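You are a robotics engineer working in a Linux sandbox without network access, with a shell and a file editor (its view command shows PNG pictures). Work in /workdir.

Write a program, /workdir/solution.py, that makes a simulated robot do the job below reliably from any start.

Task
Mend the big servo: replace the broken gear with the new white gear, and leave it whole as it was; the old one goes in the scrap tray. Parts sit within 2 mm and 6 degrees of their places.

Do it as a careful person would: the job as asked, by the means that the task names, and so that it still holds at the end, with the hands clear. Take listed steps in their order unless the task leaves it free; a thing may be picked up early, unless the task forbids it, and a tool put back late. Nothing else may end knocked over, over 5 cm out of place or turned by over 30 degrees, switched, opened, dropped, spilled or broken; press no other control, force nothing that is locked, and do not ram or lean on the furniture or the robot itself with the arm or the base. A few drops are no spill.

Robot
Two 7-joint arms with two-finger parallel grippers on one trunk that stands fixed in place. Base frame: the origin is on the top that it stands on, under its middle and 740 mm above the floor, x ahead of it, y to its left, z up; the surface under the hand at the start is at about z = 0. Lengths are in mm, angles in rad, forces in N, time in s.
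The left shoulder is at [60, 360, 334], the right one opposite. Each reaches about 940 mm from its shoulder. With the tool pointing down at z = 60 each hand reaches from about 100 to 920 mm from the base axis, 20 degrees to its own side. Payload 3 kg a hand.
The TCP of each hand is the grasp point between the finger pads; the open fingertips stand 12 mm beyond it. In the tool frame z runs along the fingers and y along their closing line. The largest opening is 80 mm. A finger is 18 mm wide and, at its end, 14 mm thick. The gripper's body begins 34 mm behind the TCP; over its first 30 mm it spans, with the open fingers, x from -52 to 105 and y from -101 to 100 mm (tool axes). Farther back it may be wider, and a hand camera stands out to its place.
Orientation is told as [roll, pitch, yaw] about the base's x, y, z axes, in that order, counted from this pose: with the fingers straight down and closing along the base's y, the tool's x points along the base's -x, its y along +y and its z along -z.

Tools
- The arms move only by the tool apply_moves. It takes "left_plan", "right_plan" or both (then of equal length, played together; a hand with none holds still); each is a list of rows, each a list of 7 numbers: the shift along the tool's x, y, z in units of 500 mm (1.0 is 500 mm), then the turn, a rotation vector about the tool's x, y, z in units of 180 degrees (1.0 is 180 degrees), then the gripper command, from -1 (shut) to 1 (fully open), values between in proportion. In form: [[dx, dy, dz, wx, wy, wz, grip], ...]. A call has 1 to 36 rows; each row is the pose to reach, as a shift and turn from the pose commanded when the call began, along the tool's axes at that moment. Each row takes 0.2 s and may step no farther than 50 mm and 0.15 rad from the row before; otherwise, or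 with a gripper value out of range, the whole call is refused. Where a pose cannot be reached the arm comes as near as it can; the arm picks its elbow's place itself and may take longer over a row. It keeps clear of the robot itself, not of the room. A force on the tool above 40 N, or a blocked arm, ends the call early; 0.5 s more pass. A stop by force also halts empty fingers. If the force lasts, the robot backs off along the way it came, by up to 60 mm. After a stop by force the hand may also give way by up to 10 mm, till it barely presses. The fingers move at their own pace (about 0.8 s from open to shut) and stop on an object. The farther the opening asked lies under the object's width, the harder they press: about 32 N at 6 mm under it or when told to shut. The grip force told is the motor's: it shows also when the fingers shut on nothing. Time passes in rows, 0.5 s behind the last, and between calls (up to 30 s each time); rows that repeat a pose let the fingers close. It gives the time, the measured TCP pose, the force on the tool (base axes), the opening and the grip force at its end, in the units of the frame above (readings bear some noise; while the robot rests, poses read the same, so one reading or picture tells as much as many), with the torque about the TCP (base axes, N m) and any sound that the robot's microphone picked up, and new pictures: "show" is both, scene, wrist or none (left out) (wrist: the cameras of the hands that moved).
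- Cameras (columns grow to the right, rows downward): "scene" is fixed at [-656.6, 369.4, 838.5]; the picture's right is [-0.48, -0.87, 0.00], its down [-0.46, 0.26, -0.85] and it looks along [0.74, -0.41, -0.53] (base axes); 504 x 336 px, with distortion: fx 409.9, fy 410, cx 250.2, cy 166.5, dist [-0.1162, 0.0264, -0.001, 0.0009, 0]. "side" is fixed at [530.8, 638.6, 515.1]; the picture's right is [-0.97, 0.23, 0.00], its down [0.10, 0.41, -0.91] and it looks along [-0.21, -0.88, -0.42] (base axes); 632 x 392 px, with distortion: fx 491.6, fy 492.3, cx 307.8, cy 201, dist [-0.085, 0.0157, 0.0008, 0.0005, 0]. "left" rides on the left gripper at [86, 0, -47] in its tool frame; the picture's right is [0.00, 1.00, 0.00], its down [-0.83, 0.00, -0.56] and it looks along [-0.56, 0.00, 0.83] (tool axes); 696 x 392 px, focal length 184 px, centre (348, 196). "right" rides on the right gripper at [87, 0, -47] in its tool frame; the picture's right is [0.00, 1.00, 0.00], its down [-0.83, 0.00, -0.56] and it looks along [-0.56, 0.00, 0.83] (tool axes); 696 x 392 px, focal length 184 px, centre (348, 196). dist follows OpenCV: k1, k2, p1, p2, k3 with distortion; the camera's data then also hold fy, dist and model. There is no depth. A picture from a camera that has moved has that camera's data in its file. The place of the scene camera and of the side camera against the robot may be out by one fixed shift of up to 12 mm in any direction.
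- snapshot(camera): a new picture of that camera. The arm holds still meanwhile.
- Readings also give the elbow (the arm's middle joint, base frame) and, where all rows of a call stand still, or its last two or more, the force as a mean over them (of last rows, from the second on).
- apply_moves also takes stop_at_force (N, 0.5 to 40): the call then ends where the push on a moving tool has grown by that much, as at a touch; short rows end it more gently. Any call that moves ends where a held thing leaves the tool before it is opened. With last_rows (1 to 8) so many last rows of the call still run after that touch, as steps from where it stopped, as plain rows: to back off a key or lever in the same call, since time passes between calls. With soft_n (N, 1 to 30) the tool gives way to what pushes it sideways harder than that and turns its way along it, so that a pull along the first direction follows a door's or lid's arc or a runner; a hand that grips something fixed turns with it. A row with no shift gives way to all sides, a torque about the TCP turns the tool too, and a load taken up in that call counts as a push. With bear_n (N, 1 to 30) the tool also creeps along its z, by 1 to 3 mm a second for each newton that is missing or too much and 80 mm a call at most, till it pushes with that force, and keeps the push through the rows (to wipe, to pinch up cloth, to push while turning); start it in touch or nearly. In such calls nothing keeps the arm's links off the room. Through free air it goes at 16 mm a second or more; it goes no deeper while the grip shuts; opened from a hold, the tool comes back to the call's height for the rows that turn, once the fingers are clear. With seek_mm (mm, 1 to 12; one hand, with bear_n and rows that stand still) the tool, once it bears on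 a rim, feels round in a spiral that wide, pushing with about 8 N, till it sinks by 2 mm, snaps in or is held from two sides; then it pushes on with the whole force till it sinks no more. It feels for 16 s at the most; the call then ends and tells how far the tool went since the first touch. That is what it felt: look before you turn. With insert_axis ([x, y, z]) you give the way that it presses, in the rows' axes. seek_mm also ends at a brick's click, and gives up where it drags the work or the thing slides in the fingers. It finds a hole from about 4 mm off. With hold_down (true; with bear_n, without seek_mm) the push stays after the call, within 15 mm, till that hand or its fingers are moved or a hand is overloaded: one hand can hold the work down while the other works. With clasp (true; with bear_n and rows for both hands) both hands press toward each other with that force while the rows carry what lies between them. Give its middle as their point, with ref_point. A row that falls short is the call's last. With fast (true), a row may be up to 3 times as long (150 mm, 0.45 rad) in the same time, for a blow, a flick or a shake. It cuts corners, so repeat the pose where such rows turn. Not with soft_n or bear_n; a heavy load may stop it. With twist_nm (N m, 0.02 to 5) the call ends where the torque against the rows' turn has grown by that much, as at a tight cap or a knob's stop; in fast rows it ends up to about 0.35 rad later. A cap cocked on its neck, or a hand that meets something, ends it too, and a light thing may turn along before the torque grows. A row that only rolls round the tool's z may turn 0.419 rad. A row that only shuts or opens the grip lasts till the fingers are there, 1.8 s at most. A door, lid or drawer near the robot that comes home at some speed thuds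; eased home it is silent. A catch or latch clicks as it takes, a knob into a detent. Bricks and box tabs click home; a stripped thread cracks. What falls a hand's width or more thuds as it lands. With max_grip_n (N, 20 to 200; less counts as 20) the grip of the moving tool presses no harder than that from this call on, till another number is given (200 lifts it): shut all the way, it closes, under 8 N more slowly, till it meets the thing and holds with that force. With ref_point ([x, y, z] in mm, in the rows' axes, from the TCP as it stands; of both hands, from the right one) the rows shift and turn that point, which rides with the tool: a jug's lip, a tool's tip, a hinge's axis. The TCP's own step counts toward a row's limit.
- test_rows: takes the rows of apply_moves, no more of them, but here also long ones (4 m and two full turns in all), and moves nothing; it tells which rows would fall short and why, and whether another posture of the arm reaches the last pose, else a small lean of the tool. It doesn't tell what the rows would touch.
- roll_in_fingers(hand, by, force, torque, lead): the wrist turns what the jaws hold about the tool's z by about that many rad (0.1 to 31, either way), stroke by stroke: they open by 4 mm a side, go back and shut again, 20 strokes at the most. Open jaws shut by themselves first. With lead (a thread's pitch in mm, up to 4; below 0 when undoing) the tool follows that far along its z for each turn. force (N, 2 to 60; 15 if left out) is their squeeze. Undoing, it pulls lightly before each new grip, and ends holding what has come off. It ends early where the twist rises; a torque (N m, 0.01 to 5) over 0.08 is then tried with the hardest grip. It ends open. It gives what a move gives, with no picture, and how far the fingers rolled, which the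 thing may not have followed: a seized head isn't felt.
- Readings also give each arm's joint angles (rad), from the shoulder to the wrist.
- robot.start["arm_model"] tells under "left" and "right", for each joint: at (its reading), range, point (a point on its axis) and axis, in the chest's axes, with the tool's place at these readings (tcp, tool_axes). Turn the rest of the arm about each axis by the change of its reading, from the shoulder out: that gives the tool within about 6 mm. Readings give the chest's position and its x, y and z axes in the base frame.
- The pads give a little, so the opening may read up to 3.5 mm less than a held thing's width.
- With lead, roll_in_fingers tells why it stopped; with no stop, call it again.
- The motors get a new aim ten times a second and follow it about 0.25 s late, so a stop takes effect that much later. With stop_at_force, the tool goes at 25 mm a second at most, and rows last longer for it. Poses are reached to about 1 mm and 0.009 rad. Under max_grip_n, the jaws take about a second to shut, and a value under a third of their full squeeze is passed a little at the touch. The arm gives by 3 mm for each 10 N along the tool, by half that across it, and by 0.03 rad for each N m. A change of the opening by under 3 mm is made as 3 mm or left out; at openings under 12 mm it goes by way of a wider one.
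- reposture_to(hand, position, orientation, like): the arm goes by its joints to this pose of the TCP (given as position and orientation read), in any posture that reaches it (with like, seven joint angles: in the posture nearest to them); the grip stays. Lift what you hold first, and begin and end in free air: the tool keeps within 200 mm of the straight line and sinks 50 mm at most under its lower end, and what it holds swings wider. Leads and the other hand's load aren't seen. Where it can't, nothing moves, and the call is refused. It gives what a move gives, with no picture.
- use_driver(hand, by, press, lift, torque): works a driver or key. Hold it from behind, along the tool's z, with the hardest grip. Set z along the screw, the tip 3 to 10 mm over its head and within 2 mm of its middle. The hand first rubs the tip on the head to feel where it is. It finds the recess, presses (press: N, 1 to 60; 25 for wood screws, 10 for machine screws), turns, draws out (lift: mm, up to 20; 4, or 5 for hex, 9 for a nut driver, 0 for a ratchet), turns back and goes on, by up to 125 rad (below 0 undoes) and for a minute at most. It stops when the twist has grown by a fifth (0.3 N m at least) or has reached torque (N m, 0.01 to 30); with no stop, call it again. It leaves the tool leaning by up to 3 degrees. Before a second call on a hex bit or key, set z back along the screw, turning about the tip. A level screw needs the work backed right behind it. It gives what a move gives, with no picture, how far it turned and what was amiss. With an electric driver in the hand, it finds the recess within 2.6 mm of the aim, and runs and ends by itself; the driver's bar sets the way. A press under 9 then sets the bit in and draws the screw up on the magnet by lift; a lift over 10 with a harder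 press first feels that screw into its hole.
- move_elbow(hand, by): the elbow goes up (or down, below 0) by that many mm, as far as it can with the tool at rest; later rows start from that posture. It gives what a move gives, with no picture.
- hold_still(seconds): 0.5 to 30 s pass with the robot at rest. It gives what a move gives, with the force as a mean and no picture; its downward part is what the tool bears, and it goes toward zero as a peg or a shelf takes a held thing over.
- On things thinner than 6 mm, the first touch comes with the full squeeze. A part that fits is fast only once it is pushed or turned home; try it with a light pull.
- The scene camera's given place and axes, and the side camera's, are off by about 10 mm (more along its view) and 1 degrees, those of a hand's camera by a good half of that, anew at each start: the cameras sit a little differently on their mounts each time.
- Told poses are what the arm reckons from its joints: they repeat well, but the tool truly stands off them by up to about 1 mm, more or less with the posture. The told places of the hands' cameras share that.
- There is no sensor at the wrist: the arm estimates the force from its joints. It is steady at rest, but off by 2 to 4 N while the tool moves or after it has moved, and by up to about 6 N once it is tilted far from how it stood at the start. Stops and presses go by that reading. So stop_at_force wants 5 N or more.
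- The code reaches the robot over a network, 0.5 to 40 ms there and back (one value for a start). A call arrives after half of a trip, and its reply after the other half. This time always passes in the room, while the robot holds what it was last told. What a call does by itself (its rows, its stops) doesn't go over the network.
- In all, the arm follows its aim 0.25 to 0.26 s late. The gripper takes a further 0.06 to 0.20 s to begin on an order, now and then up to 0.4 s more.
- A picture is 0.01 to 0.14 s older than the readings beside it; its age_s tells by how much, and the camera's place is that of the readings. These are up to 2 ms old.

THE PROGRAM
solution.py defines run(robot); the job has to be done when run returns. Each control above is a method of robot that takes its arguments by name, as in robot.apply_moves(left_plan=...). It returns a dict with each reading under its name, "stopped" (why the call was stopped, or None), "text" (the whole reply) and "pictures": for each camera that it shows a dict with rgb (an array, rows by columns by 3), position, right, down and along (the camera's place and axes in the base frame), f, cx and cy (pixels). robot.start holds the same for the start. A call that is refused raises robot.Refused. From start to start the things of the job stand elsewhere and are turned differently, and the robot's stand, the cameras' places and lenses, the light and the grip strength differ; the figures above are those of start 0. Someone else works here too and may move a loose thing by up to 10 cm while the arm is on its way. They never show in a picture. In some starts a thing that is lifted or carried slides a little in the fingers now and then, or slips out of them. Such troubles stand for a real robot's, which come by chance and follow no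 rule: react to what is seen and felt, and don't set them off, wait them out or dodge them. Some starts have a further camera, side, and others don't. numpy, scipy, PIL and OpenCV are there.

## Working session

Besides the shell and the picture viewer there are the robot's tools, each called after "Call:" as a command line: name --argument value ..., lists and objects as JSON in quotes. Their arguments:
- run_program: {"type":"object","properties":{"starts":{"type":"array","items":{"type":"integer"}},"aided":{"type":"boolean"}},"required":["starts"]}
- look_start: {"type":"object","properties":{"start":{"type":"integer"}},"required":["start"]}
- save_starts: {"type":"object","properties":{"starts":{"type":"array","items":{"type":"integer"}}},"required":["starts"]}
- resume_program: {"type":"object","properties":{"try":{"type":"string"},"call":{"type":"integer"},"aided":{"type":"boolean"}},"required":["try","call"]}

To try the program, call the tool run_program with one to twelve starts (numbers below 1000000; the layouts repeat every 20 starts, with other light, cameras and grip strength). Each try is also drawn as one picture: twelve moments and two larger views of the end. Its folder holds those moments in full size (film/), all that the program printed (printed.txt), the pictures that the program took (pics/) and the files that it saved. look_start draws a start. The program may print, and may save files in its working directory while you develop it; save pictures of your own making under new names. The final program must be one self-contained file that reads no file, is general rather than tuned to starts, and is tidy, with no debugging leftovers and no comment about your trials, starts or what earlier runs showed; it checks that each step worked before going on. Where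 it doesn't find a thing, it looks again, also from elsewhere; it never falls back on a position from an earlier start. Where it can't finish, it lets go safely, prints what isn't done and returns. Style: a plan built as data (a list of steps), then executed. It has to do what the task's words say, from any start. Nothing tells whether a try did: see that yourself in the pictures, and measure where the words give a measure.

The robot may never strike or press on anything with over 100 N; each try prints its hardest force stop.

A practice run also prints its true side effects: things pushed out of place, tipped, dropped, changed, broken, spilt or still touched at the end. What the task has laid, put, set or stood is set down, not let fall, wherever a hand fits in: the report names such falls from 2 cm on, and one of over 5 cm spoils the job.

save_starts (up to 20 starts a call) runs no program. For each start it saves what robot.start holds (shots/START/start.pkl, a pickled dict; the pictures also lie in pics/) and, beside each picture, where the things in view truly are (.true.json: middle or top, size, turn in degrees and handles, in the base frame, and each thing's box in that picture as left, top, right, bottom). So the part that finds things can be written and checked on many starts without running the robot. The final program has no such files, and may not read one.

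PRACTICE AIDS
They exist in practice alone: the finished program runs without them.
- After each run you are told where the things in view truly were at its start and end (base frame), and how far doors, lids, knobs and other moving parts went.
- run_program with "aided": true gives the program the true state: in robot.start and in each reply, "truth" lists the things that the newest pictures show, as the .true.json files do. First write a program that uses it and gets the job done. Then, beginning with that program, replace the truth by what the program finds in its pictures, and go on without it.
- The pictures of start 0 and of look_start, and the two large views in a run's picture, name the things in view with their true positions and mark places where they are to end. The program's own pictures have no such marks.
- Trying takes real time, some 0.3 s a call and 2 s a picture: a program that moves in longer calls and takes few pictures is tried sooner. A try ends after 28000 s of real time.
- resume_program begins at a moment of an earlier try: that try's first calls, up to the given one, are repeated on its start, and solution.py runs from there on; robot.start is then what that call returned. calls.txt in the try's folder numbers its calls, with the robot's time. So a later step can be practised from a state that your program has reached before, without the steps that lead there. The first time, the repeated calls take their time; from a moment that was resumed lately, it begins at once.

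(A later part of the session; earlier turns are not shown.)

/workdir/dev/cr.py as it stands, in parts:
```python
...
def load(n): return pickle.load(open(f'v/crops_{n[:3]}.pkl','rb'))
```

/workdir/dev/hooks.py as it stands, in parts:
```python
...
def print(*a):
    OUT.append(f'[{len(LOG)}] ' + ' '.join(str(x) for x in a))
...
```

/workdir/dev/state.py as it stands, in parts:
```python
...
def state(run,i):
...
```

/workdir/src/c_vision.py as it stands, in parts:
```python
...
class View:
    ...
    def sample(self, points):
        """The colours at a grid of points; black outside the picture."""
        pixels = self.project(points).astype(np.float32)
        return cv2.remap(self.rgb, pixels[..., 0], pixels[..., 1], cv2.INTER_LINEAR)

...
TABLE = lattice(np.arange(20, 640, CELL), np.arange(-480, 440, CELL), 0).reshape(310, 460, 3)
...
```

```bash
cd /workdir; cat dev/lose.py dev/g.sh dev/f.sh dev/e.sh dev/calls.py; cat dev/hooks.py
```

```text
# ======== practice: forget where parts lie ========
import random
_locate = Job.locate
LOST = []
def locate(self, part, expected=True):
    f = sys._getframe(1)
    if f.f_code.co_name == 'fetch' and part.name not in LOST and part.pose[Z] < 30:
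        LOST.append(part.name)
        rnd = random.Random(int(self.rec.start['pictures']['right']['rgb'].sum()) + len(LOST))
        for _ in range(50):
            a, d = rnd.uniform(0, 6.28), rnd.uniform(50, 100)
            pose = part.pose + level_pose(d * math.cos(a), d * math.sin(a))
            if self.in_the_open(pose[:3], 1.2) and np.linalg.norm(pose[:2] - self.servo[:2]) > 70 and self.hands['right'].leeway(pose[:3]) > 10 and pose[X] > 100: break
        part.pose = pose; n = len(LOG)
        _locate(self, part, expected)
        key('   >> LOST', part.name, round(d), 'pics', sum(e['call'] == 'snapshot' for e in LOG[n:]))
        return
    _locate(self, part, expected)
Job.locate = locate
#!/bin/bash
# dev/g.sh RUN first n : main events
grep -E 'STOP|setback|Stopped|Error|>> [^h]|DROP|Search|inspect|took|lower left [3-9]' /workdir/runs/$1/out.txt | awk -v a=$2 '{n=substr($1,2,length($1)-2)+0} n>=a' | sed -E 's/ +/ /g; s/\(the readings are from after the stop\)//' | cut -c1-${4:-125} | head -${3:-16}
#!/bin/bash
awk -v a=$2 -v b=$3 '{n=substr($1,2,length($1)-2)+0} n>=a&&n<=b' /workdir/runs/$1/out.txt | sed -E 's/ +/ /g' | cut -c1-190 | uniq -f1 | head -${4:-40}
#!/bin/bash
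/workdir/dev/ev.sh $1 ${2:-8} 'MOVED.*\] -> .*tilt|STOP|setback|Stopped|Error|inspect.*False|sits.*False|lower left [3-9]|leant|>> [^h]|DROP' | grep -v "ball bearing" | sed -E 's/stopped in row [0-9]+ \((.)[a-z]* hand\): the held thing//' | awk '/^==/{h=$2; next} {if(h){print "== " h; h=""} print}'
import pickle,sys,numpy as np
L=pickle.load(open(f'/workdir/runs/{sys.argv[1]}/log.pkl','rb'))
for i in range(int(sys.argv[2]),int(sys.argv[3])+1):
    e=L[i-1]; s=e['side']; print(i,s[0],e[s+'_position'],np.round(e[s+'_orientation'],2),'aim',e['aim'][0].round(1),'F',e[s+'_contact_force'],'w',e[s+'_gripper_width'],'/'.join(e['stack'][-4:]))


# ======== practice hooks ========
import pickle, sys, time, traceback, builtins
NAMES = {'disc': 'servo disc', 'cover': 'gear cover'}
LOG = []
STD = ('time:', 'left_', 'right_', 'chest', 'head pan', 'left joints allow', 'right joints allow', 'stops so far', 'hardest press')
OUT = []; KEY = []
def print(*a):
    OUT.append(f'[{len(LOG)}] ' + ' '.join(str(x) for x in a))
def key(*a):
    print(*a); KEY.append(OUT[-1])
class Rec:
    def __init__(s, robot):
        s._r = robot; s.start = robot.start; s.Refused = robot.Refused; s.truth = {}; s.job = None; s.note(robot.start); s.rel = None; s.seen = {}; s.lastheld = {}
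    def note(s, r):
        for t in r.get('truth') or []:
            if 'centre' in t: s.truth[t['name']] = t
    def __getattr__(s, name):
        def call(**kw):
            r = getattr(s._r, name)(**kw)
            if name == 'test_rows':
                if 'every row' not in r['text']: print('      test', len(list(kw.values())[0]), r['text'][r['text'].find('(row'):].split(';')[0])
                return r
            old = dict(s.truth); s.note(r); j = s.job; r0 = r
            side = kw.get('hand') or kw.get('camera') or ('left' if 'left_plan' in kw else 'right'); hand = j.hands[side]
            if name == 'snapshot': r = {**hand.reply, 'stopped': None, **r}
            e = {k: v for k, v in r.items() if k not in ('pictures', 'text')}
            f = sys._getframe(1); st = []
            while f and f.f_code.co_name != 'insist':
                if f.f_code.co_name[0] != '<': st.append(f.f_code.co_name)
                f = f.f_back
            load = j.hold.part.name if j.hold else None
            e.update(call=name, stack=st[::-1], load=load, side=side, mount=hand.mount.copy(), aim=hand.aim,
                     poses={k: None if p.pose is None else p.pose.copy() for k, p in j.parts.items()},
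                     homes={k: p.home for k, p in j.parts.items()}, hold=j.hold and (j.hold.offset, j.hold.axes))
            e['pictures'] = {k: {**p, 'rgb': cv2.imencode('.png', p['rgb'])[1]} for k, p in (r.get('pictures') or {}).items()}
            LOG.append(e)
            for l in r['text'].split('\n'):
                if l and not l.startswith(STD) and name not in ('snapshot', 'move_elbow') and not l.startswith('stopped in'): print('   >>', l[:150])
            if name == 'reposture_to' and 0: print('   elbow', r[side + '_elbow'], 'off', (np.array(r[side + '_joint angles']) - kw['like']).round(2), (np.array(r[side + '_position']) - kw['position']).round(1), 'dt %.1f' % (r['time'] - LOG[-2]['time']), 'dev %.1f' % max(np.linalg.norm(hand.arm.skeleton(hand.joints + t * (np.array(r[side + '_joint angles']) - hand.joints))[2][0] - kw['position']) for t in (.3, .5, .7)))
            if r.get('stopped'): print('   STOP', r['stopped'].split(';')[0][-70:], r[side + '_position'], '/'.join(st[::-1]))
            held = NAMES.get(load, load)
            now = {t['name'] for t in r.get('truth') or []}
            for k, t in s.truth.items():
                if k in old and k != held and s.seen.get(k, 0) > s.lastheld.get(k, -1) and not (k == 'ball bearing' and held == 'output gear'):
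                    d = np.array(t['centre']) - old[k]['centre']
                    if np.abs(d).max() > 2 or abs(t['tilt'] - old[k]['tilt']) > 3: print('   MOVED', k, old[k]['centre'], '->', t['centre'], 'tilt', t['tilt'], 'tcp', r[side + '_position'], '/'.join(st[::-1]))
            for k in now: s.seen[k] = len(LOG)
            if held: s.lastheld[held] = len(LOG)
            if held == 'output gear': s.lastheld['ball bearing'] = len(LOG)
            if 'turn_over' in st: s.rel = None
            elif held in now:
                R = Rotation.from_euler('xyz', r[side + '_orientation']).as_matrix() @ TOOL_DOWN
                rel = np.r_[(np.array(s.truth[held]['centre']) - r[side + '_position']) @ R, s.truth[held]['tilt'] / 3]
                if s.rel is None: s.rel = rel
                if np.abs(rel - s.rel).max() > 1.6:
                    print('   SLID', held, s.rel.round(1), '->', rel.round(1), 'tilt', s.truth[held]['tilt'], 'tcp', r[side + '_position'], 'w', r[side + '_gripper_width'], '/'.join(st[::-1])); s.rel = rel
            elif held is None: s.rel = None
            return r0
        return call
_run, _init = run, Job.__init__
def init(self, robot):
    robot.job = self; self.rec = robot; _init(self, robot)
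Job.__init__ = init
def fmt(p): return None if p is None else '(%.1f %.1f %.1f | %.0f %.0f %.1f)' % (*p[:3], *np.degrees(p[3:]))
def wrapm(owner, name, after):
    f = getattr(owner, name) if owner else globals()[name]
    def g(*a, **k):
        r = f(*a, **k); after(r, *a); return r
    g.__code__ = g.__code__.replace(co_name='<w>')
    if owner: setattr(owner, name, g)
    else: globals()[name] = g
def tr(job, part):
    t = job.rec.truth.get(NAMES.get(part.name, part.name))
    if not t: return ''
    c = np.array(t['centre'][:2]) + (17 * np.array([math.cos(math.radians(t['yaw'])), math.sin(math.radians(t['yaw']))]) if part.boxy else 0)
    return 'true (%.0f %.0f %.0f | %d %.0f)' % (*c, t['foot_top_z'][0], t['tilt'], t['yaw'])
wrapm(Job, 'inspect', lambda r, j, p, g, *a: print('  inspect', p.name, r, fmt(p.pose) if r else 'guess ' + fmt(g), tr(j, p)))
wrapm(Job, 'search', lambda r, j, p, reach, sw: (not r or reach > 200) and print('  >> Search', p.name, reach, r))
wrapm(Job, 'learn_mount', lambda r, j, v: print('  mount', j.hand.mount.round(3), fmt(j.servo), fmt(j.parts['disc'].home)))
wrapm(Job, 'take', lambda r, j, p, *a: print('  took', p.name, j.hand.side, 'w', j.hand.width, j.hold.offset.round(1)))
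wrapm(Job, 'let_go', lambda r, j, p: print('  let go', fmt(p)))
wrapm(Job, 'find_tray', lambda r, j, v: print('  tray', r, len(v), fmt(j.tray)))
wrapm(Job, 'sits', lambda r, j, p: print('  sits', p.name, r, tr(j, p)))
wrapm(Hand, 'lower', lambda r, h, z: r and print('  lower left %.1f' % r, h.position, h.force))
wrapm(View, 'find_mark', lambda r, v, m, w, n, reach: reach == 6 and print('  mark', (r[0] - n).round(1), round(r[1], 2)))
_insist = insist
def insist(job, step, arguments):
    print(step.__name__, *arguments)
    try: return _insist(job, step, arguments)
    except Trouble: raise
    except Exception: print('Error', traceback.format_exc()[-900:]); raise
def run(robot):
    rec = Rec(robot); t0 = time.process_time()
    try: _run(rec)
    except Exception: print(traceback.format_exc()[-900:])
    pickle.dump(LOG, open('log.pkl', 'wb'))
    open('out.txt', 'w').write('\n'.join(OUT) + '\n')
    builtins.print('calls', len(LOG), 'cpu %.0f' % (time.process_time() - t0), 'setbacks', sum('setback:' in l for l in OUT), '|', OUT[-1][-300:])
```

```bash
cd /workdir; for s in 273 274 277 289; do echo == $s; grep -E 'STOP|setback|Stopped|>> [^h]|MOVED' runs/048_start$s/out.txt | sed -E 's/ +/ /g; s/\(the readings are from after the stop\)//' | cut -c1-200 | head -30; done
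```

```text
== 273
[158] STOP stopped in row 16 (right hand): the held thing left the tool [343.5, -237.3, 51.2] take_off/set_down/go/travel/play
[158] setback: the brass gear slipped from the fingers
[172] >> LOST brass gear 66 pics 5
[257] >> LOST white gear 69 pics 5
[291] STOP e tool passed its limit at 40 N  [379.3, -201.1, 12.6] put_on/fetch/set_down/let_go/set_jaws/play
[396] >> LOST output gear 57 pics 5
[440] >> LOST cover 76 pics 5
[507] >> LOST disc 61 pics 7
== 274
[218] >> LOST white gear 58 pics 5
[230] STOP e tool passed its limit at 40 N  [266.8, 233.2, 22.4] put_on/fetch/take/set_jaws/play
[230] setback: the fingers missed the white gear
[293] >> LOST brass gear 70 pics 7
[336] >> LOST output gear 54 pics 5
[384] >> LOST cover 66 pics 5
[461] >> LOST disc 77 pics 8
== 277
[222] >> LOST white gear 70 pics 5
[266] STOP e tool passed its limit at 50 N  [243.8, 343.1, 25.9] put_on/fetch/locate/locate/inspect/look_down/look_from/go/travel/play
[266] setback: the right hand was stopped on its way
[267] MOVED number nine rib [272.0, 441.0, 18.0] -> [272.0, 444.0, 18.0] tilt 0 tcp [244.3, 343.9, 65.2] recover/rise/move/play
[271] STOP e tool passed its limit at 55 N  [245.3, 344.8, 27.6] put_on/fetch/locate/locate/inspect/look_down/look_from/go/travel/play
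[271] setback: the right hand was stopped on its way
[275] STOP e tool passed its limit at 52 N  [244.7, 345.9, 27.7] put_on/fetch/locate/locate/inspect/look_down/look_from/go/travel/play
[275] setback: the right hand was stopped on its way
[279] STOP e tool passed its limit at 43 N  [245.6, 345.2, 26.1] put_on/fetch/locate/locate/inspect/look_down/look_from/go/travel/play
[279] setback: the right hand was stopped on its way
[283] STOP e tool passed its limit at 55 N  [243.9, 341.7, 25.2] put_on/fetch/locate/locate/inspect/look_down/look_from/go/travel/play
[283] setback: the right hand was stopped on its way
[287] STOP e tool passed its limit at 58 N  [243.3, 342.3, 25.7] put_on/fetch/locate/locate/inspect/look_down/look_from/go/travel/play
[287] setback: the right hand was stopped on its way
[287] Stopped: too many setbacks. Not done: put the brass gear back; put the output gear back; put the cover back; put the disc back; see that the broken gear is still in the tray; clear the hands
== 289
[127] STOP stopped in row 7 (right hand): the held thing left the tool [237.4, 104.9, 61.4] take_off/set_down/go/travel/play
[127] setback: the output gear slipped from the fingers
[202] >> Search output gear 140 False
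[261] >> right hand out of reach, approached as far as the arm can: row 5 (row 5: the arm would meet the robot's body; short by 3.0 mm and 0.07 rad)
[313] STOP e tool passed its limit at 46 N  [249.0, 387.3, 34.9] take_off/fetch/locate/locate/search/look_down/look_from/go/travel/play
[313] MOVED number nine rib [272.0, 440.0, 18.0] -> [270.0, 458.0, 18.0] tilt 0 tcp [249.0, 387.3, 34.9] take_off/fetch/locate/locate/search/look_down/look_from/go/travel/play
[313] setback: the right hand was stopped on its way
[389] >> Search output gear 140 False
[447] >> right hand out of reach, approached as far as the arm can: row 5 (row 5: the arm would meet the robot's body; short by 3.0 mm and 0.07 rad)
[454] MOVED output gear [226.0, 111.0, 11.0] -> [212.0, 89.0, 8.0] tilt 117 tcp [47.3, 173.5, 146.3] take_off/fetch/locate/locate/search/look_down/look_from/look
[454] MOVED ball bearing [225.0, 109.0, 11.0] -> [228.0, 84.0, 9.0] tilt 90 tcp [47.3, 173.5, 146.3] take_off/fetch/locate/locate/search/look_down/look_from/look
[499] STOP e tool passed its limit at 52 N  [244.0, 396.5, 36.6] take_off/fetch/locate/locate/search/look_down/look_from/go/travel/play
[499] MOVED number nine rib [270.0, 459.0, 18.0] -> [271.0, 466.0, 18.0] tilt 0 tcp [244.0, 396.5, 36.6] take_off/fetch/locate/locate/search/look_down/look_from/go/travel/play
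[499] setback: the right hand was stopped on its way
[576] >> Search output gear 140 False
[634] >> right hand out of reach, approached as far as the arm can: row 5 (row 5: the arm would meet the robot's body; short by 3.0 mm and 0.07 rad)
[641] MOVED output gear [212.0, 89.0, 8.0] -> [208.0, 83.0, 8.0] tilt 117 tcp [47.2, 173.4, 146.3] take_off/fetch/locate/locate/search/look_down/look_from/look
[686] STOP e tool passed its limit at 40 N  [245.7, 383.7, 31.9] take_off/fetch/locate/locate/search/look_down/look_from/go/travel/play
[686] setback: the right hand was stopped on its way
[762] >> Search output gear 140 False
[820] >> right hand out of reach, approached as far as the arm can: row 5 (row 5: the arm would meet the robot's body; short by 3.0 mm and 0.07 rad)
[872] MOVED number nine rib [271.0, 469.0, 18.0] -> [271.0, 475.0, 18.0] tilt 2 tcp [240.5, 404.9, 32.6] take_off/fetch/locate/locate/search/look_down/look_from/go/travel/play
[901] MOVED number one rib [337.0, 421.0, 18.0] -> [336.0, 422.0, 18.0] tilt 12 tcp [385.2, 386.9, 30.3] take_off/fetch/locate/locate/search/look_down/look_from/go/travel/play
[903] MOVED number one rib [336.0, 422.0, 18.0] -> [337.0, 422.0, 18.0] tilt 7 tcp [438.5, 304.9, 63.0] take_off/fetch/locate/locate/search/look_down/look_from/go/travel/play
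[906] >> Search output gear 280 False
[906] Stopped: the output gear is not to be seen lying flat anywhere. Not done: take the output gear off; take the brass gear off; put the broken gear in the tray; put the white gear on; put the brass
[922] STOP e tool passed its limit at 40 N  [619.4, 8.2, 262.4] _run_module_as_main/_run_code/run/run/rest/go/travel/play
```

```bash
cd /workdir; cat src/c_vision.py; python3 - <<'E'
import json
for s in (17,9,0):
    t=json.load(open(f'shots/{s}/pics/000_scene.true.json'))
    t=t if isinstance(t,list) else t.get('things',t)
    for x in t: print(s,x.get('name'),x.get('centre'),x.get('size'),x.get('yaw'))
E
```

```text
# ---------------------------------------------------------------- seeing

COMPASS = rings(1.0, 0)[:, :2]


def balanced(rgb):
    """The picture with the colour of its largest plain area, the table, made grey."""
    pixels = rgb[::6, ::6].reshape(-1, 3).astype(float)
    pixels = pixels[pixels.sum(1) > 90]
    shares = pixels / pixels.sum(1, keepdims=True)
    cast = np.median(shares, 0)
    for spread in (0.03, 0.015):
        cast = shares[np.abs(shares - cast).max(1) < spread].mean(0)
    return np.maximum(rgb / (3 * cast), 1).astype(np.float32)


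@dataclass(frozen=True)
class Tint:
    hue: float          # degrees
    spread: float
    saturation: float   # the least that counts

    def strength(self, rgb, zoom=1):
        """How strongly each pixel shows the colour; 0 where it does not."""
        smooth = cv2.GaussianBlur(rgb, (0, 0), 0.4 * zoom)
        hue, saturation, value = cv2.split(cv2.cvtColor(smooth + 1, cv2.COLOR_RGB2HSV))
        match = np.clip(2 - 2 * np.abs((hue - self.hue + 180) % 360 - 180) / self.spread, 0, 1)
        return np.where(saturation * match > self.saturation, saturation * value * match, 0).astype(np.float32)


RED, ORANGE = Tint(-8, 22, 0.2), Tint(20, 12, 0.4)


@dataclass(frozen=True)
class Mark:
    """Round edges about a part's pin hole."""
    height: float
    radii: tuple        # below 0 where the inside is the darker side
    blur: float
    clear: float = 0.9  # how much of these edges shows in a good view


class View:
    """A picture of a hand's camera, with what is needed to relate it to the room."""

    def __init__(self, picture, hand):
        self.rgb, self.hand = balanced(picture["rgb"]), hand
        self.told_place = np.array(picture["position"], float)
        self.told_axes = np.array([picture["right"], picture["down"], picture["along"]], float).T
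        self.focal, self.centre = picture["f"], np.array([picture["cx"], picture["cy"]], float)
        self.size = np.array(self.rgb.shape[1::-1])

    def camera(self):
        mount = self.hand.mount
        return self.told_place + self.told_axes @ mount[:3], self.told_axes @ turn(*mount[3:])

    def project(self, points):
        place, axes = self.camera()
        seen = (points - place) @ axes
        return self.centre + self.focal * seen[..., :2] / np.maximum(seen[..., 2:], 1e-3)

    def in_line(self, point, z):
        """The point at height z that lies in line with the given one."""
        place = self.camera()[0]
        return point + (place - point) * (z - point[2]) / (place[2] - point[2])

    def sample(self, points):
        """The colours at a grid of points; black outside the picture."""
        pixels = self.project(points).astype(np.float32)
        return cv2.remap(self.rgb, pixels[..., 0], pixels[..., 1], cv2.INTER_LINEAR)

    def lightness(self, points, weights):
        return np.log((self.sample(points) @ weights).clip(0) + 25)

    def mark_scores(self, grid, mark, weights):
        """How well, up to about 1, the edges round each point of a level grid follow a mark."""
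        pitch = grid[1, 0, 0] - grid[0, 0, 0]
        blur = mark.blur / pitch
        shown = cv2.erode((self.sample(grid).min(-1) > 0).astype(np.uint8), np.ones((2 * round(2 * blur) + 3,) * 2))
        slopes = np.array(np.gradient(cv2.GaussianBlur(self.lightness(grid, weights), (0, 0), blur), pitch))
        slopes *= shown / (np.linalg.norm(slopes, axis=0) + 0.025)
        size = math.ceil(np.abs(mark.radii).max() / pitch + 2 * blur)
        offsets = np.mgrid[-size:size + 1, -size:size + 1]
        distance = np.linalg.norm(offsets, axis=0)
        bands = [np.sign(radius) * np.exp(-((distance - abs(radius) / pitch) / blur) ** 2) for radius in mark.radii]
        kernels = -offsets / distance.clip(1) * np.mean([band / abs(band.sum()) for band in bands], 0) / mark.clear
        return sum(cv2.filter2D(slope, -1, kernel, borderType=cv2.BORDER_CONSTANT)
                   for slope, kernel in zip(slopes, kernels))

    def find_mark(self, mark, weights, near, reach):
        """The middle of a mark within reach of a point, and its score."""
        grid = grid_round(near, reach + np.abs(mark.radii).max() + 3, 0.25)
        return peak(self.mark_scores(grid, mark, weights) * (np.linalg.norm(grid - near, axis=-1) < reach), grid)

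    def outline(self, points, tint, slack):
        """How far the patch of a colour near these points extends in each direction; NaN where it is cut off."""
        expected = self.project(points)
        low = np.clip(expected.min(0) - slack, 0, self.size).astype(int)
        high = np.clip(expected.max(0) + slack, 0, self.size).astype(int)
        if (high - low).min() < 8:
            return None
        zoom = 3
        crop = cv2.resize(self.rgb[low[1]:high[1], low[0]:high[0]], None, fx=zoom, fy=zoom,
                          interpolation=cv2.INTER_CUBIC)
        strength = tint.strength(crop, zoom)
        mask = strength > 0.45 * cv2.dilate(strength, np.ones((4 * zoom + 1,) * 2))
        mask = cv2.morphologyEx(mask.astype(np.uint8), cv2.MORPH_OPEN, np.ones((2 * zoom - 1,) * 2))
        edges = cv2.findContours(mask, cv2.RETR_EXTERNAL, cv2.CHAIN_APPROX_NONE)[0]
        area = cv2.contourArea(cv2.convexHull(expected.astype(np.float32))) * zoom ** 2
        edges = [(edge[:, 0] + 0.5) / zoom - 0.5 + low for edge in edges if cv2.contourArea(edge) > 0.3 * area]
        if not edges:
            return None
        edge = min(edges, key=lambda e: np.linalg.norm(e.mean(0) - expected.mean(0)))
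        extent = edge @ COMPASS.T
        farthest = edge[extent.argmax(0)]
        whole = (farthest > low + 1).all(1) & (farthest < high - 2).all(1)
        return np.where(whole, extent.max(0), np.nan) if whole.mean() > 0.4 else None

    def misfit(self, points, outline):
        return ((self.project(points) @ COMPASS.T).max(0) - outline)[~np.isnan(outline)]


def peak(scores, grid):
    """Where on a grid the scores are highest, to a fraction of its pitch, and how high."""
    i, j = np.unravel_index(scores.argmax(), scores.shape)
    near = np.s_[max(i - 3, 0):i + 4, max(j - 3, 0):j + 4]
    weights = np.exp(25 * (scores[near] / max(scores[i, j], 1e-6) - 1).clip(-5))
    return np.average(grid[near], (0, 1), weights), scores[i, j]


def crossing(views, points):
    """Where the lines of sight through some points meet, and by how much they miss."""
    rows, targets = [0.01 * np.eye(3)], [0.01 * points[0]]
    for view, point in zip(views, points):
        sight = point - view.camera()[0]
        rows.append(np.eye(3) - np.outer(sight, sight) / (sight @ sight))
        targets.append(rows[-1] @ point)
    point, miss, *_ = np.linalg.lstsq(np.vstack(rows), np.concatenate(targets), rcond=None)
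    return point, math.sqrt(miss.sum())


def sightings(views, shape, pose, tint, slack):
    """The views that show a patch of this colour near a shape, each with its outline."""
    found = [(view, view.outline(placed(shape, pose), tint, slack)) for view in views]
    return [(view, outline) for view, outline in found if outline is not None]


def fit_pose(seen, shape, guess, free):
    """The pose in which a shape fills the sighted outlines best, and the pixels that are left over."""
    pose = guess.copy()

    def misfit(values):
        pose[list(free)] = values[1:]
        points = placed(shape, pose)
        return np.concatenate([view.misfit(points, outline) + values[0] for view, outline in seen]
                              + [values[:1]])

    best = least_squares(misfit, np.r_[0.0, guess[list(free)]], loss="soft_l1", f_scale=0.4, x_scale="jac").x
    return pose, float(np.abs(misfit(best)).mean())


def fit_mount(hand, seen, shape, guess):
    """Set the camera's mount so that all sightings agree on one upright shape; gives its pose and the misfit."""
    pose = guess.copy()

    def misfit(values):
        hand.mount, pose[:2] = values[:6], values[6:8]
        points = placed(shape, pose)
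        leash = values[:6] / [15, 15, 25, 0.015, 0.015, 0.015]
        return np.concatenate([view.misfit(points, outline) + values[8] for view, outline in seen]
                              + [leash, values[8:]])

    best = least_squares(misfit, np.r_[hand.mount, guess[:2], 0.0], loss="soft_l1", f_scale=0.4, x_scale="jac").x
    return pose, float(np.abs(misfit(best)).mean())


CELL = 2.0
TABLE = lattice(np.arange(20, 640, CELL), np.arange(-480, 440, CELL), 0).reshape(310, 460, 3)


def patches(mask, least, most):
    """The patches of a mask over TABLE that have a fitting area, largest first, each as its points."""
    _, labels, stats, _ = cv2.connectedComponentsWithStats(mask.astype(np.uint8))
    areas = stats[:, cv2.CC_STAT_AREA] * CELL ** 2
    order = [i for i in np.argsort(-areas) if i > 0 and least < areas[i] < most]
    return [TABLE[labels == i] for i in order]


def box_round(points):
    """The level pose of the smallest rectangle round some points, its x along the longer side."""
    (x, y), (a, b), angle = cv2.minAreaRect(points[:, :2].astype(np.float32))
    return level_pose(x, y, yaw=math.radians(angle if a > b else angle + 90))


def mean_over(views, feature, z=0.0):
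    """A feature of the colours at height z over TABLE, averaged over the views, less its usual value."""
    colours = [view.sample(TABLE + z * UP) for view in views]
    shown = [cv2.erode((c.sum(-1) > 0).astype(np.uint8), np.ones((3, 3))) for c in colours]
    total, count = sum(feature(c) * s for c, s in zip(colours, shown)), sum(shown)
    mean = total / np.maximum(count, 1)
    return np.where(count > 0, mean - np.median(mean[count > 0]), 0).astype(np.float32)


def find_edges(image, depth, yaws, least):
    """The level pose at which a figure's edges step up most in an image over TABLE, or None.

    depth(x, y) tells how far a point lies inside the figure."""
    offsets = grid_round(np.zeros(3), 220, CELL)[..., :2]
    best_score, best = least, None
    for yaw in yaws:
        inside = depth(*np.moveaxis(offsets @ turn(z=yaw)[:2, :2], -1, 0))
        kernel = inside * np.exp(-(inside / 4) ** 2)
        kernel = np.where(kernel > 0, kernel / kernel.clip(min=0).sum(), -kernel / kernel.clip(max=0).sum())
        scores = cv2.filter2D(image, -1, kernel, borderType=cv2.BORDER_CONSTANT)
        point, score = peak(scores[30:-30], TABLE[30:-30])
        if score > best_score:
            best_score, best = score, level_pose(*point, yaw=yaw)
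    return best


def bare_reach(views):
    """How far plain, empty table extends round each point of TABLE."""
    reaches = []
    for view in views:
        colours = view.sample(TABLE)
        light = cv2.GaussianBlur(np.log(colours + 15), (0, 0), 1.5)
        plain = (np.linalg.norm(np.gradient(light, axis=(0, 1)), axis=0).max(-1) < 0.04) \
            & (np.ptp(light, axis=-1) < 0.16) & (colours.min(-1) > 0)
        reaches.append(CELL * cv2.distanceTransform(plain.astype(np.uint8), cv2.DIST_L2, 3))
    return np.max(reaches, 0)


def find_leaflet(views):
    """The foot of the leaning leaflet, x pointing away: a long step from the table to the paper."""
    light = mean_over(views, lambda rgb: np.log(rgb.mean(-1) + 10))
    return find_edges(light, lambda x, y: np.where(np.abs(y) < LEAFLET_WIDTH / 2, x, 0),
                      np.radians(np.arange(-40, 41, 1.0)), 0.15)


def find_mat(views):
    def greenness(rgb):
        return np.clip((rgb @ [-0.5, 1, -0.5]) / (rgb.mean(-1) + 10), -0.02, 0.1)

    return find_edges(mean_over(views, greenness, MAT_TOP),
                      lambda x, y: np.minimum(MAT_SIZE[0] / 2 - np.abs(x), MAT_SIZE[1] / 2 - np.abs(y)),
                      np.radians(np.arange(-90, 90, 1.5)), 0.03)


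17 white gear [280.0, 169.0, 11.0] [26.0, 26.0, 10.0] -78.0
17 gear cover [203.0, 0.0, 63.0] [84.0, 32.0, 29.0] -90.0
17 servo disc [203.0, -17.0, 84.0] [34.0, 34.0, 10.0] -90.0
17 scrap tray None [88.0, 68.0] -52.0
17 servo leaflet [471.0, -92.0, 133.0] [420.0, 193.0, 265.0] -99.0
17 scrap tray [192.0, -244.0, 10.0] [100.0, 80.0, 20.0] -52.0
9 white gear [255.0, 143.0, 15.0] [26.0, 26.0, 10.0] -65.0
9 gear cover [203.0, 0.0, 63.0] [84.0, 32.0, 29.0] -90.0
9 servo disc [203.0, -17.0, 84.0] [34.0, 34.0, 10.0] -90.0
9 scrap tray None [88.0, 68.0] -78.0
9 servo leaflet [460.0, -32.0, 133.0] [420.0, 193.0, 265.0] -96.0
0 white gear [265.0, 83.0, 11.0] [26.0, 26.0, 10.0] -77.0
0 gear cover [253.0, -50.0, 63.0] [84.0, 32.0, 29.0] -90.0
0 servo disc [253.0, -67.0, 84.0] [34.0, 34.0, 10.0] -90.0
0 scrap tray None [88.0, 68.0] 113.0
0 servo leaflet [563.0, -43.0, 133.0] [420.0, 193.0, 265.0] -73.0
```

View /workdir/start0/pics/000_side.png

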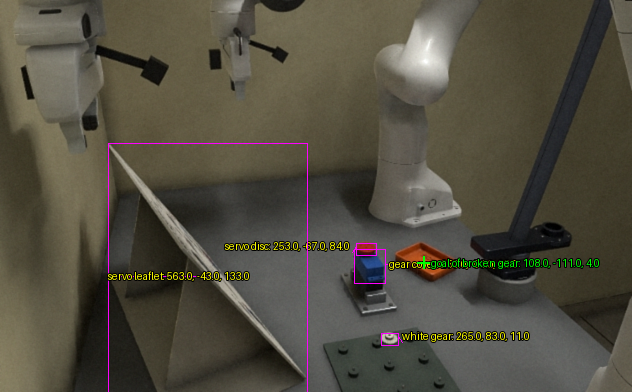

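```bash
cd /workdir; ls runs/048_start277 | head; python3 - <<'E'
import pickle,cv2,numpy as np
L=pickle.load(open('runs/048_start277/log.pkl','rb'))
tr={}
for i,e in enumerate(L):
    for t in e.get('truth') or []:
        if 'centre' in t: tr.setdefault(t['name'],t)
for k,t in tr.items(): print(k,t['centre'],t['size'],t['yaw'],t.get('foot_top_z'))
idx=[i for i,e in enumerate(L) if e['pictures']]
print(idx[:8],[i for i in idx if 100<i<290])
ims=[cv2.imdecode(L[i]['pictures']['right']['rgb'],1)[...,::-1] for i in (idx[2],idx[3])]
cv2.imwrite('/tmp/a.png',cv2.resize(np.vstack(ims),None,fx=1.5,fy=1.5))
E
dev/f.sh 048_start277 120 290 60
```

```text
calls.txt
film
film.png
log.pkl
out.txt
pics
printed.txt
solution.py
white gear [280.0, 169.0, 11.0] [26.0, 26.0, 10.0] -78.0 [6.0, 16.0]
gear cover [203.0, 0.0, 63.0] [84.0, 32.0, 29.0] -90.0 [48.0, 77.0]
servo disc [203.0, -17.0, 84.0] [34.0, 34.0, 10.0] -90.0 [79.0, 89.0]
servo leaflet [471.0, -92.0, 133.0] [420.0, 193.0, 265.0] -99.0 [0.0, 265.0]
scrap tray [192.0, -244.0, 10.0] [100.0, 80.0, 20.0] -52.0 [0.0, 20.0]
number two rib [239.0, 424.0, 18.0] [3.0, 138.0, 24.0] -180.0 [6.0, 30.0]
number one rib [338.0, 422.0, 18.0] [3.0, 143.0, 24.0] -180.0 [6.0, 30.0]
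number five rib [305.0, 431.0, 18.0] [3.0, 125.0, 24.0] -180.0 [6.0, 30.0]
number seven rib [206.0, 435.0, 18.0] [3.0, 116.0, 24.0] -180.0 [6.0, 30.0]
number four rib [173.0, 428.0, 18.0] [3.0, 130.0, 24.0] -180.0 [6.0, 30.0]
number nine rib [272.0, 440.0, 18.0] [3.0, 107.0, 24.0] -180.0 [6.0, 30.0]
number eight rib [371.0, 437.0, 18.0] [3.0, 112.0, 24.0] -180.0 [6.0, 30.0]
number three rib [404.0, 426.0, 18.0] [3.0, 134.0, 24.0] -180.0 [6.0, 30.0]
number six rib [437.0, 433.0, 18.0] [3.0, 120.0, 24.0] -180.0 [6.0, 30.0]
output gear [203.0, -17.0, 74.0] [26.0, 26.0, 23.0] -90.0 [62.0, 86.0]
wing tip block [408.0, 663.0, 8.0] [31.0, 123.0, 16.0] 0.0 [0.0, 16.0]
wing leaflet [561.0, 730.0, 133.0] [420.0, 193.0, 265.0] -90.0 [0.0, 265.0]
ball bearing [301.0, 19.0, 8.0] [18.0, 18.0, 6.0] 2.0 [5.0, 11.0]
black gear [203.0, 2.0, 53.0] [26.0, 26.0, 9.0] -90.0 [49.0, 58.0]
brass gear [203.0, 2.0, 63.0] [26.0, 26.0, 10.0] -90.0 [58.0, 68.0]
broken gear [203.0, -17.0, 58.0] [26.0, 26.0, 10.0] -90.0 [53.0, 63.0]
[4, 6, 12, 14, 16, 18, 20, 22] [101, 131, 133, 162, 164, 167, 169, 204, 206, 208, 210, 213, 215, 217, 219, 221, 261, 264, 269, 273, 277, 281, 285]
[120] took output gear right w 8.2 [-0.2 0. 24.6]
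[129] let go (300.0 19.5 0.3 | 0 0 -178.2)
[134] inspect output gear True (300.8 19.7 -0.3 | 0 0 -178.2) true (301 19 0 | 0 2)
[134] take_off brass gear
[151] took brass gear right w 10.5 [-0.3 0. 17.5]
[160] let go (280.4 319.7 0.4 | 0 0 89.9)
[161] test 17 (row 16: the arm would meet the robot's body
[161] test 22 (row 21: the arm would meet the robot's body
[165] inspect brass gear True (280.6 319.6 0.8 | 0 0 89.9) true (281 319 0 | 0 -90)
[165] scrap broken gear
[170] tray True 2 (192.3 -244.1 0.0 | 0 0 128.1)
[190] took broken gear left w 10.5 [ 0.1 0. 17.2]
[198] let go (186.3 -248.6 4.3 | 0 0 38.3)
[207] tray True 2 (192.3 -243.9 0.0 | 0 0 128.1)
[211] inspect broken gear True (186.0 -248.6 3.7 | 0 0 38.3) true (185 -249 4 | 0 -143)
[211] put_on white gear
[216] inspect white gear False guess (349.3 158.4 5.2 | 0 0 90.0) true (280 169 6 | 0 -78)
[222] inspect white gear True (279.8 169.8 5.3 | 0 0 90.0) true (280 169 6 | 0 -78)
[222] >> LOST white gear 70 pics 5
[239] took white gear right w 10.2 [-0. -0. 17.7]
[259] let go (203.5 -16.7 53.0 | 0 0 90.0)
[262] mark [-0. 0.2 -0. ] 0.97
[262] sits white gear True true (203 -17 53 | 0 -62)
[262] put_on brass gear
[266] STOP e tool passed its limit at 50 N (the readings are from after the stop) [243.8, 343.1, 25.9] put_on/fetch/locate/locate/inspect/look_down/look_from/go/travel/play
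[266] setback: the right hand was stopped on its way
[267] MOVED number nine rib [272.0, 441.0, 18.0] -> [272.0, 444.0, 18.0] tilt 0 tcp [244.3, 343.9, 65.2] recover/rise/move/play
[271] STOP e tool passed its limit at 55 N (the readings are from after the stop) [245.3, 344.8, 27.6] put_on/fetch/locate/locate/inspect/look_down/look_from/go/travel/play
[271] setback: the right hand was stopped on its way
[275] STOP e tool passed its limit at 52 N (the readings are from after the stop) [244.7, 345.9, 27.7] put_on/fetch/locate/locate/inspect/look_down/look_from/go/travel/play
[275] setback: the right hand was stopped on its way
[279] STOP e tool passed its limit at 43 N (the readings are from after the stop) [245.6, 345.2, 26.1] put_on/fetch/locate/locate/inspect/look_down/look_from/go/travel/play
[279] setback: the right hand was stopped on its way
[283] STOP e tool passed its limit at 55 N (the readings are from after the stop) [243.9, 341.7, 25.2] put_on/fetch/locate/locate/inspect/look_down/look_from/go/travel/play
[283] setback: the right hand was stopped on its way
[287] STOP e tool passed its limit at 58 N (the readings are from after the stop) [243.3, 342.3, 25.7] put_on/fetch/locate/locate/inspect/look_down/look_from/go/travel/play
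[287] setback: the right hand was stopped on its way
[287] Stopped: too many setbacks. Not done: put the brass gear back; put the output gear back; put the cover back; put the disc back; see that the broken gear is still in the tray; clear the
```

View /tmp/a.png

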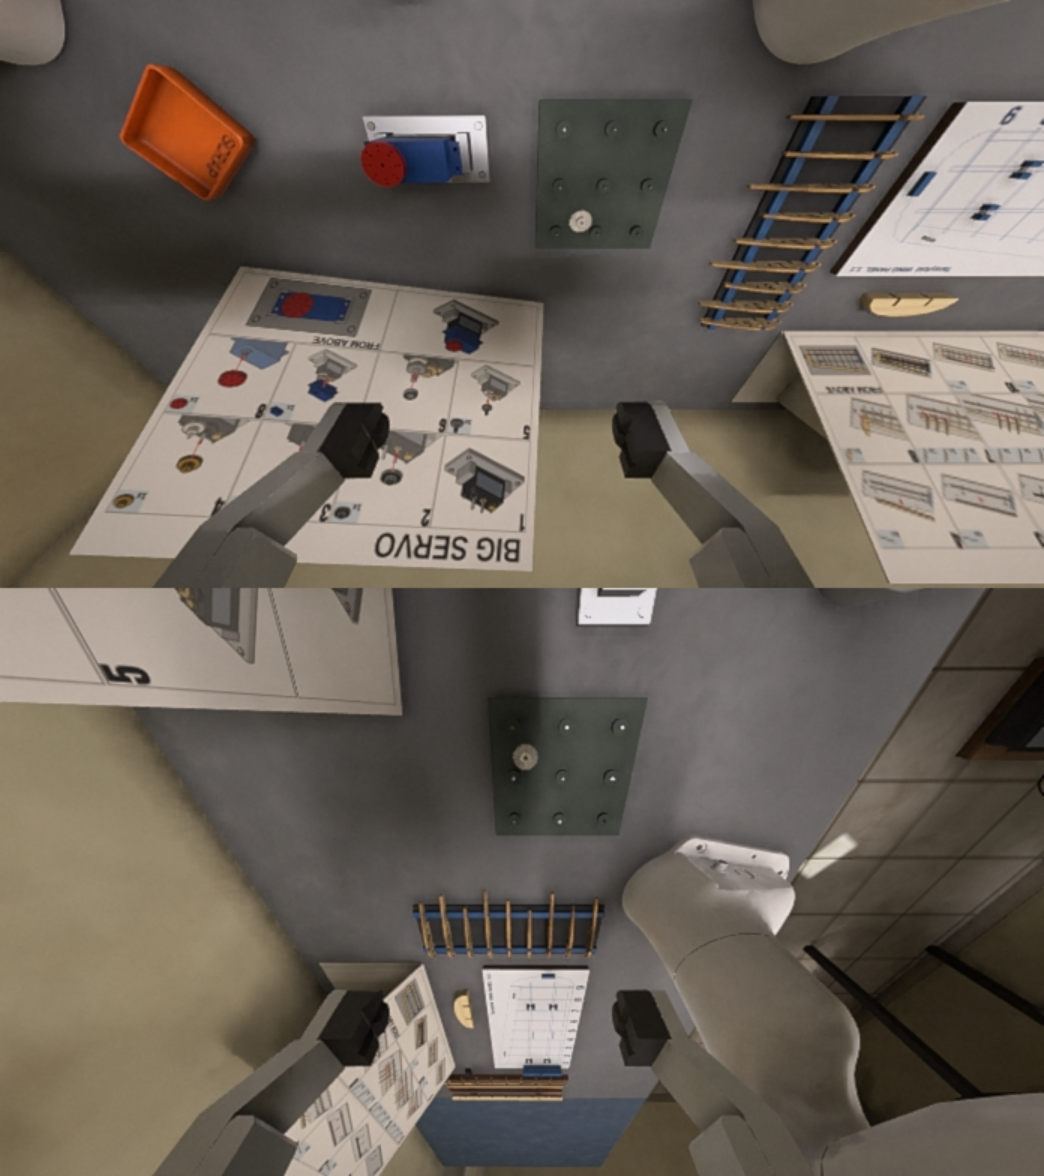

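```bash
cd /workdir; cat dev/state.py; cat dev/tele.sh; ls runs | grep -E '^04[5-8]' | tr '\n' ' '; dev/f.sh 048_start273 272 295 30; dev/f.sh 048_start274 215 250 30
```

```text
import pickle,time,glob,sys
exec(open('/workdir/dev/lg.py').read()); exec(open('/workdir/src/e_job.py').read())
def state(run,i):
    L=pickle.load(open(f'/workdir/runs/{run}/log.pkl','rb'))
    class Rb:
        start=pickle.load(open(f"/workdir/shots/{int(run.split('start')[1])%20}/start.pkl",'rb')); Refused=KeyError
        def test_rows(s,**k): return {'text':'every row is in reach'}
    j=Job(Rb()); V=[]
    for v in pics(run):
        V.append(v)
        if len(V)==4: break
    e=L[i-1]
    for v in V: v.hand=j.hand
    j.hand.mount=e['mount'] if e['side']=='right' else L[45]['mount']
    j.place_leaflet(V); j.servo=e['homes']['cover']*[1,1,0,1,1,1]; j.fixed['servo']=placed(CASE,j.servo); j.working_yaw=j.hand.across(j.servo)
    j.mat,j.bare=find_mat(V),bare_reach(V); j.fixed['mat']=placed(MAT,j.mat); j.find_tray(V)
    for k,p in j.parts.items(): p.home,p.pose=e['homes'][k],e['poses'][k]; p.seated=p.pose is not None and p.pose[2]>40
    for h in j.hands.values(): h.reply=e; h.aim=h.position,h.axes
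    j.V=V; return j
export OMP_NUM_THREADS=1 OPENBLAS_NUM_THREADS=1; cd /workdir
python3 dev/q18.py "range(0,20,2)" 12 a > v/ta.txt 2>&1 &
python3 dev/q18.py "range(1,20,2)" 12 b > v/tb.txt 2>&1; wait; cat v/ta.txt v/tb.txt | grep -v "^    \[\]"; python3 dev/q19.py
045_start250 045_start251 045_start252 045_start253 045_start254 045_start255 045_start256 045_start257 045_start258 045_start259 045_start260 045_start262 046_start251 046_start261 046_start263 046_start264 046_start265 046_start266 046_start267 046_start269 047_start268 047_start270 047_start271 047_start272 048_start273 048_start274 048_start275 048_start276 048_start277 048_start278 048_start279 048_start280 048_start282 048_start285 048_start289 048_start290 [274] took white gear right w 24.1 [-1.3 -0. 10.8]
[286] SLID white gear [ 1.5 -0.8 7.1 7. ] -> [1.1 0.3 6.5 5.3] tilt 16 tcp [380.4, -200.9, 14.5] w 24.1 put_on/fetch/set_down/lower/rise/move/play
[288] SLID white gear [1.1 0.3 6.5 5.3] -> [0.1 0.4 5.7 3. ] tilt 9 tcp [380.4, -200.9, 12.7] w 24.1 put_on/fetch/set_down/lower/rise/move/play
[290] lower left -0.5 [ 380.1 -201.2 12.3] [-0.6 1.1 4.2]
[291] STOP e tool passed its limit at 40 N (the readings are from after the stop) [379.3, -201.1, 12.6] put_on/fetch/set_down/let_go/set_jaws/play
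[292] let go (380.2 -200.0 1.4 | 0 0 90.3)
[218] inspect white gear True (266.8 233.2 4.9 | 0 0 90.2) true (267 232 6 | 0 -102)
[218] >> LOST white gear 58 pics 5
[230] STOP e tool passed its limit at 40 N (the readings are from after the stop) [266.8, 233.2, 22.4] put_on/fetch/take/set_jaws/play
[230] setback: the fingers missed the white gear
[238] inspect white gear True (266.2 233.5 6.0 | 0 0 90.2) true (267 233 6 | 0 -102)
```

```bash
cd /workdir; python3 dev/calls.py 048_start273 286 293; python3 dev/calls.py 048_start274 223 232; python3 - <<'E'
import pickle
for r,a in (('048_start273',291),('048_start274',230)):
    L=pickle.load(open(f'/workdir/runs/{r}/log.pkl','rb'))
    e=L[a-1]; print(e['stopped'], e['right_grip_force'], e['right_torque'])
    for e in L[:a+5]:
        for t in e.get('truth') or []:
            if t['name']=='white gear': last=t
    print(last)
E
sed -n '290,291p' runs/048_start273/calls.txt | cut -c1-400;  sed -n '229,231p' runs/048_start274/calls.txt | cut -c1-400; grep -l "set_jaws/play" runs/*/out.txt | xargs grep -c "STOP.*set_jaws/play" | grep -v ':0'; ls runs/*/out.txt | wc -l
```

```text
286 r [380.4, -200.9, 14.5] [0.   0.01 1.5 ] aim [ 379.9 -201.2   13.3] F [-1.0, 1.5, 6.3] w 24.1 lower/rise/move/play
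287 r [380.4, -200.9, 14.0] [-0.    0.01  1.5 ] aim [ 379.9 -201.2   12.3] F [0.5, 2.1, 7.0] w 24.1 lower/rise/move/play
288 r [380.4, -200.9, 12.7] [-0.    0.01  1.5 ] aim [ 379.9 -201.2   11.3] F [0.6, 2.2, 6.8] w 24.1 lower/rise/move/play
289 r [380.1, -201.2, 12.2] [0.   0.01 1.5 ] aim [ 379.9 -201.2   10.3] F [-0.5, 1.1, 8.5] w 24.1 lower/rise/move/play
290 r [380.1, -201.2, 12.3] [0.   0.01 1.5 ] aim [ 379.9 -201.2    9.3] F [-0.6, 1.1, 4.2] w 24.1 lower/rise/move/play
291 r [379.3, -201.1, 12.6] [0.  0.  1.5] aim [ 379.9 -201.2   11.7] F [0.2, 0.2, 1.0] w 33.9 set_down/let_go/set_jaws/play
292 r [380.0, -201.1, 47.6] [-0.   0.   1.5] aim [ 379.3 -201.1   12.6] F [0.1, 0.0, 0.1] w 33.2 let_go/rise/move/play
293 r [380.1, -201.2, 47.4] [0.  0.  1.5] aim [ 379.3 -201.1   47.6] F [0.1, 0.0, 0.1] w 79.4 locate/locate/set_jaws/play
223 r [267.0, 233.0, 33.9] [-0.    0.    0.52] aim [266.8 233.   34. ] F [1.2, 1.3, 0.4] w 22.7 take/settle/move/play
224 r [267.0, 233.2, 31.4] [-0.    0.    0.52] aim [266.5 233.2  33.8] F [1.0, 0.4, 0.4] w 22.7 lower/rise/move/play
225 r [267.1, 233.1, 29.3] [-0.    0.    0.52] aim [266.5 233.2  31.7] F [0.7, 1.3, 0.1] w 22.7 lower/rise/move/play
226 r [266.9, 232.7, 26.7] [-0.    0.    0.52] aim [266.5 233.2  29.6] F [1.0, 1.2, 0.2] w 22.7 lower/rise/move/play
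227 r [266.8, 233.1, 25.5] [-0.    0.    0.52] aim [266.5 233.2  27.5] F [1.3, 1.2, 0.8] w 22.7 lower/rise/move/play
228 r [266.8, 233.2, 23.1] [-0.    0.    0.52] aim [266.5 233.2  25.4] F [1.1, 1.2, 0.3] w 22.7 lower/rise/move/play
229 r [267.0, 233.2, 22.3] [-0.    0.    0.52] aim [266.5 233.2  23.3] F [0.9, 1.2, 0.8] w 22.7 lower/rise/move/play
230 r [266.8, 233.2, 22.4] [-0.    0.    0.52] aim [266.5 233.2  21.9] F [1.0, 1.5, -0.3] w 13.4 fetch/take/set_jaws/play
231 r [266.9, 233.1, 22.3] [-0.    0.    0.52] aim [266.8 233.2  22.4] F [0.7, 1.7, -0.1] w 27.3 recover/set_jaws/play
232 r [266.3, 233.3, 62.3] [-0.    0.    0.52] aim [266.8 233.2  22.4] F [0.7, 1.5, -1.0] w 27.3 recover/rise/move/play
stopped in row 1 (right hand): the force on the tool passed its limit at 40 N (the readings are from after the stop); the commanded pose is now the measured one 0.1 [0.01, 0.11, 0.0]
{'name': 'white gear', 'centre': [380.0, -201.0, 5.0], 'size': [26.0, 26.0, 10.0], 'yaw': -79.0, 'tilt': 0, 'foot_top_z': [0.0, 10.0]}
stopped in row 1 (right hand): the force on the tool passed its limit at 40 N (the readings are from after the stop); the commanded pose is now the measured one 0.5 [-0.21, 0.01, 0.04]
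{'name': 'white gear', 'centre': [267.0, 233.0, 11.0], 'size': [26.0, 26.0, 10.0], 'yaw': -102.0, 'tilt': 0, 'foot_top_z': [6.0, 16.0]}
290 280.9 s apply_moves
291 281.6 s apply_moves
229 219.8 s test_rows
230 221.5 s apply_moves
231 223.4 s apply_moves
runs/018_start0/out.txt:1
runs/018_start6/out.txt:1
runs/031_start110/out.txt:1
runs/035_start170/out.txt:1
runs/042_start220/out.txt:1
runs/048_start273/out.txt:1
runs/048_start274/out.txt:1
211
```

```bash
cd /workdir; cat > dev/q40.py <<'E'
exec(open('/workdir/dev/state.py').read())
ims=[]
for run in sys.argv[1:]:
    j=state(run,60)
    im=np.clip(np.mean([v.sample(TABLE) for v in j.V[2:3]],0),0,255).astype(np.uint8)[...,::-1].copy()
    im2=im.copy()
    im2[j.bare<1]=(0,0,255)
    for k,p in j.fixed.items():
        for q in p:
            i,k_=int((q[0]-20)/2),int((q[1]+480)/2)
            if 0<=i<310 and 0<=k_<460: im2[i,k_]=(0,255,0)
    ims.append(im2)
cv2.imwrite('/tmp/a.png',np.vstack([np.hstack(ims[i:i+3]) for i in range(0,len(ims),3)]))
E
python3 dev/q40.py 048_start273 048_start274 048_start275 048_start276 048_start277 048_start278 048_start279 048_start280 048_start289
```

```text
(no output)
```

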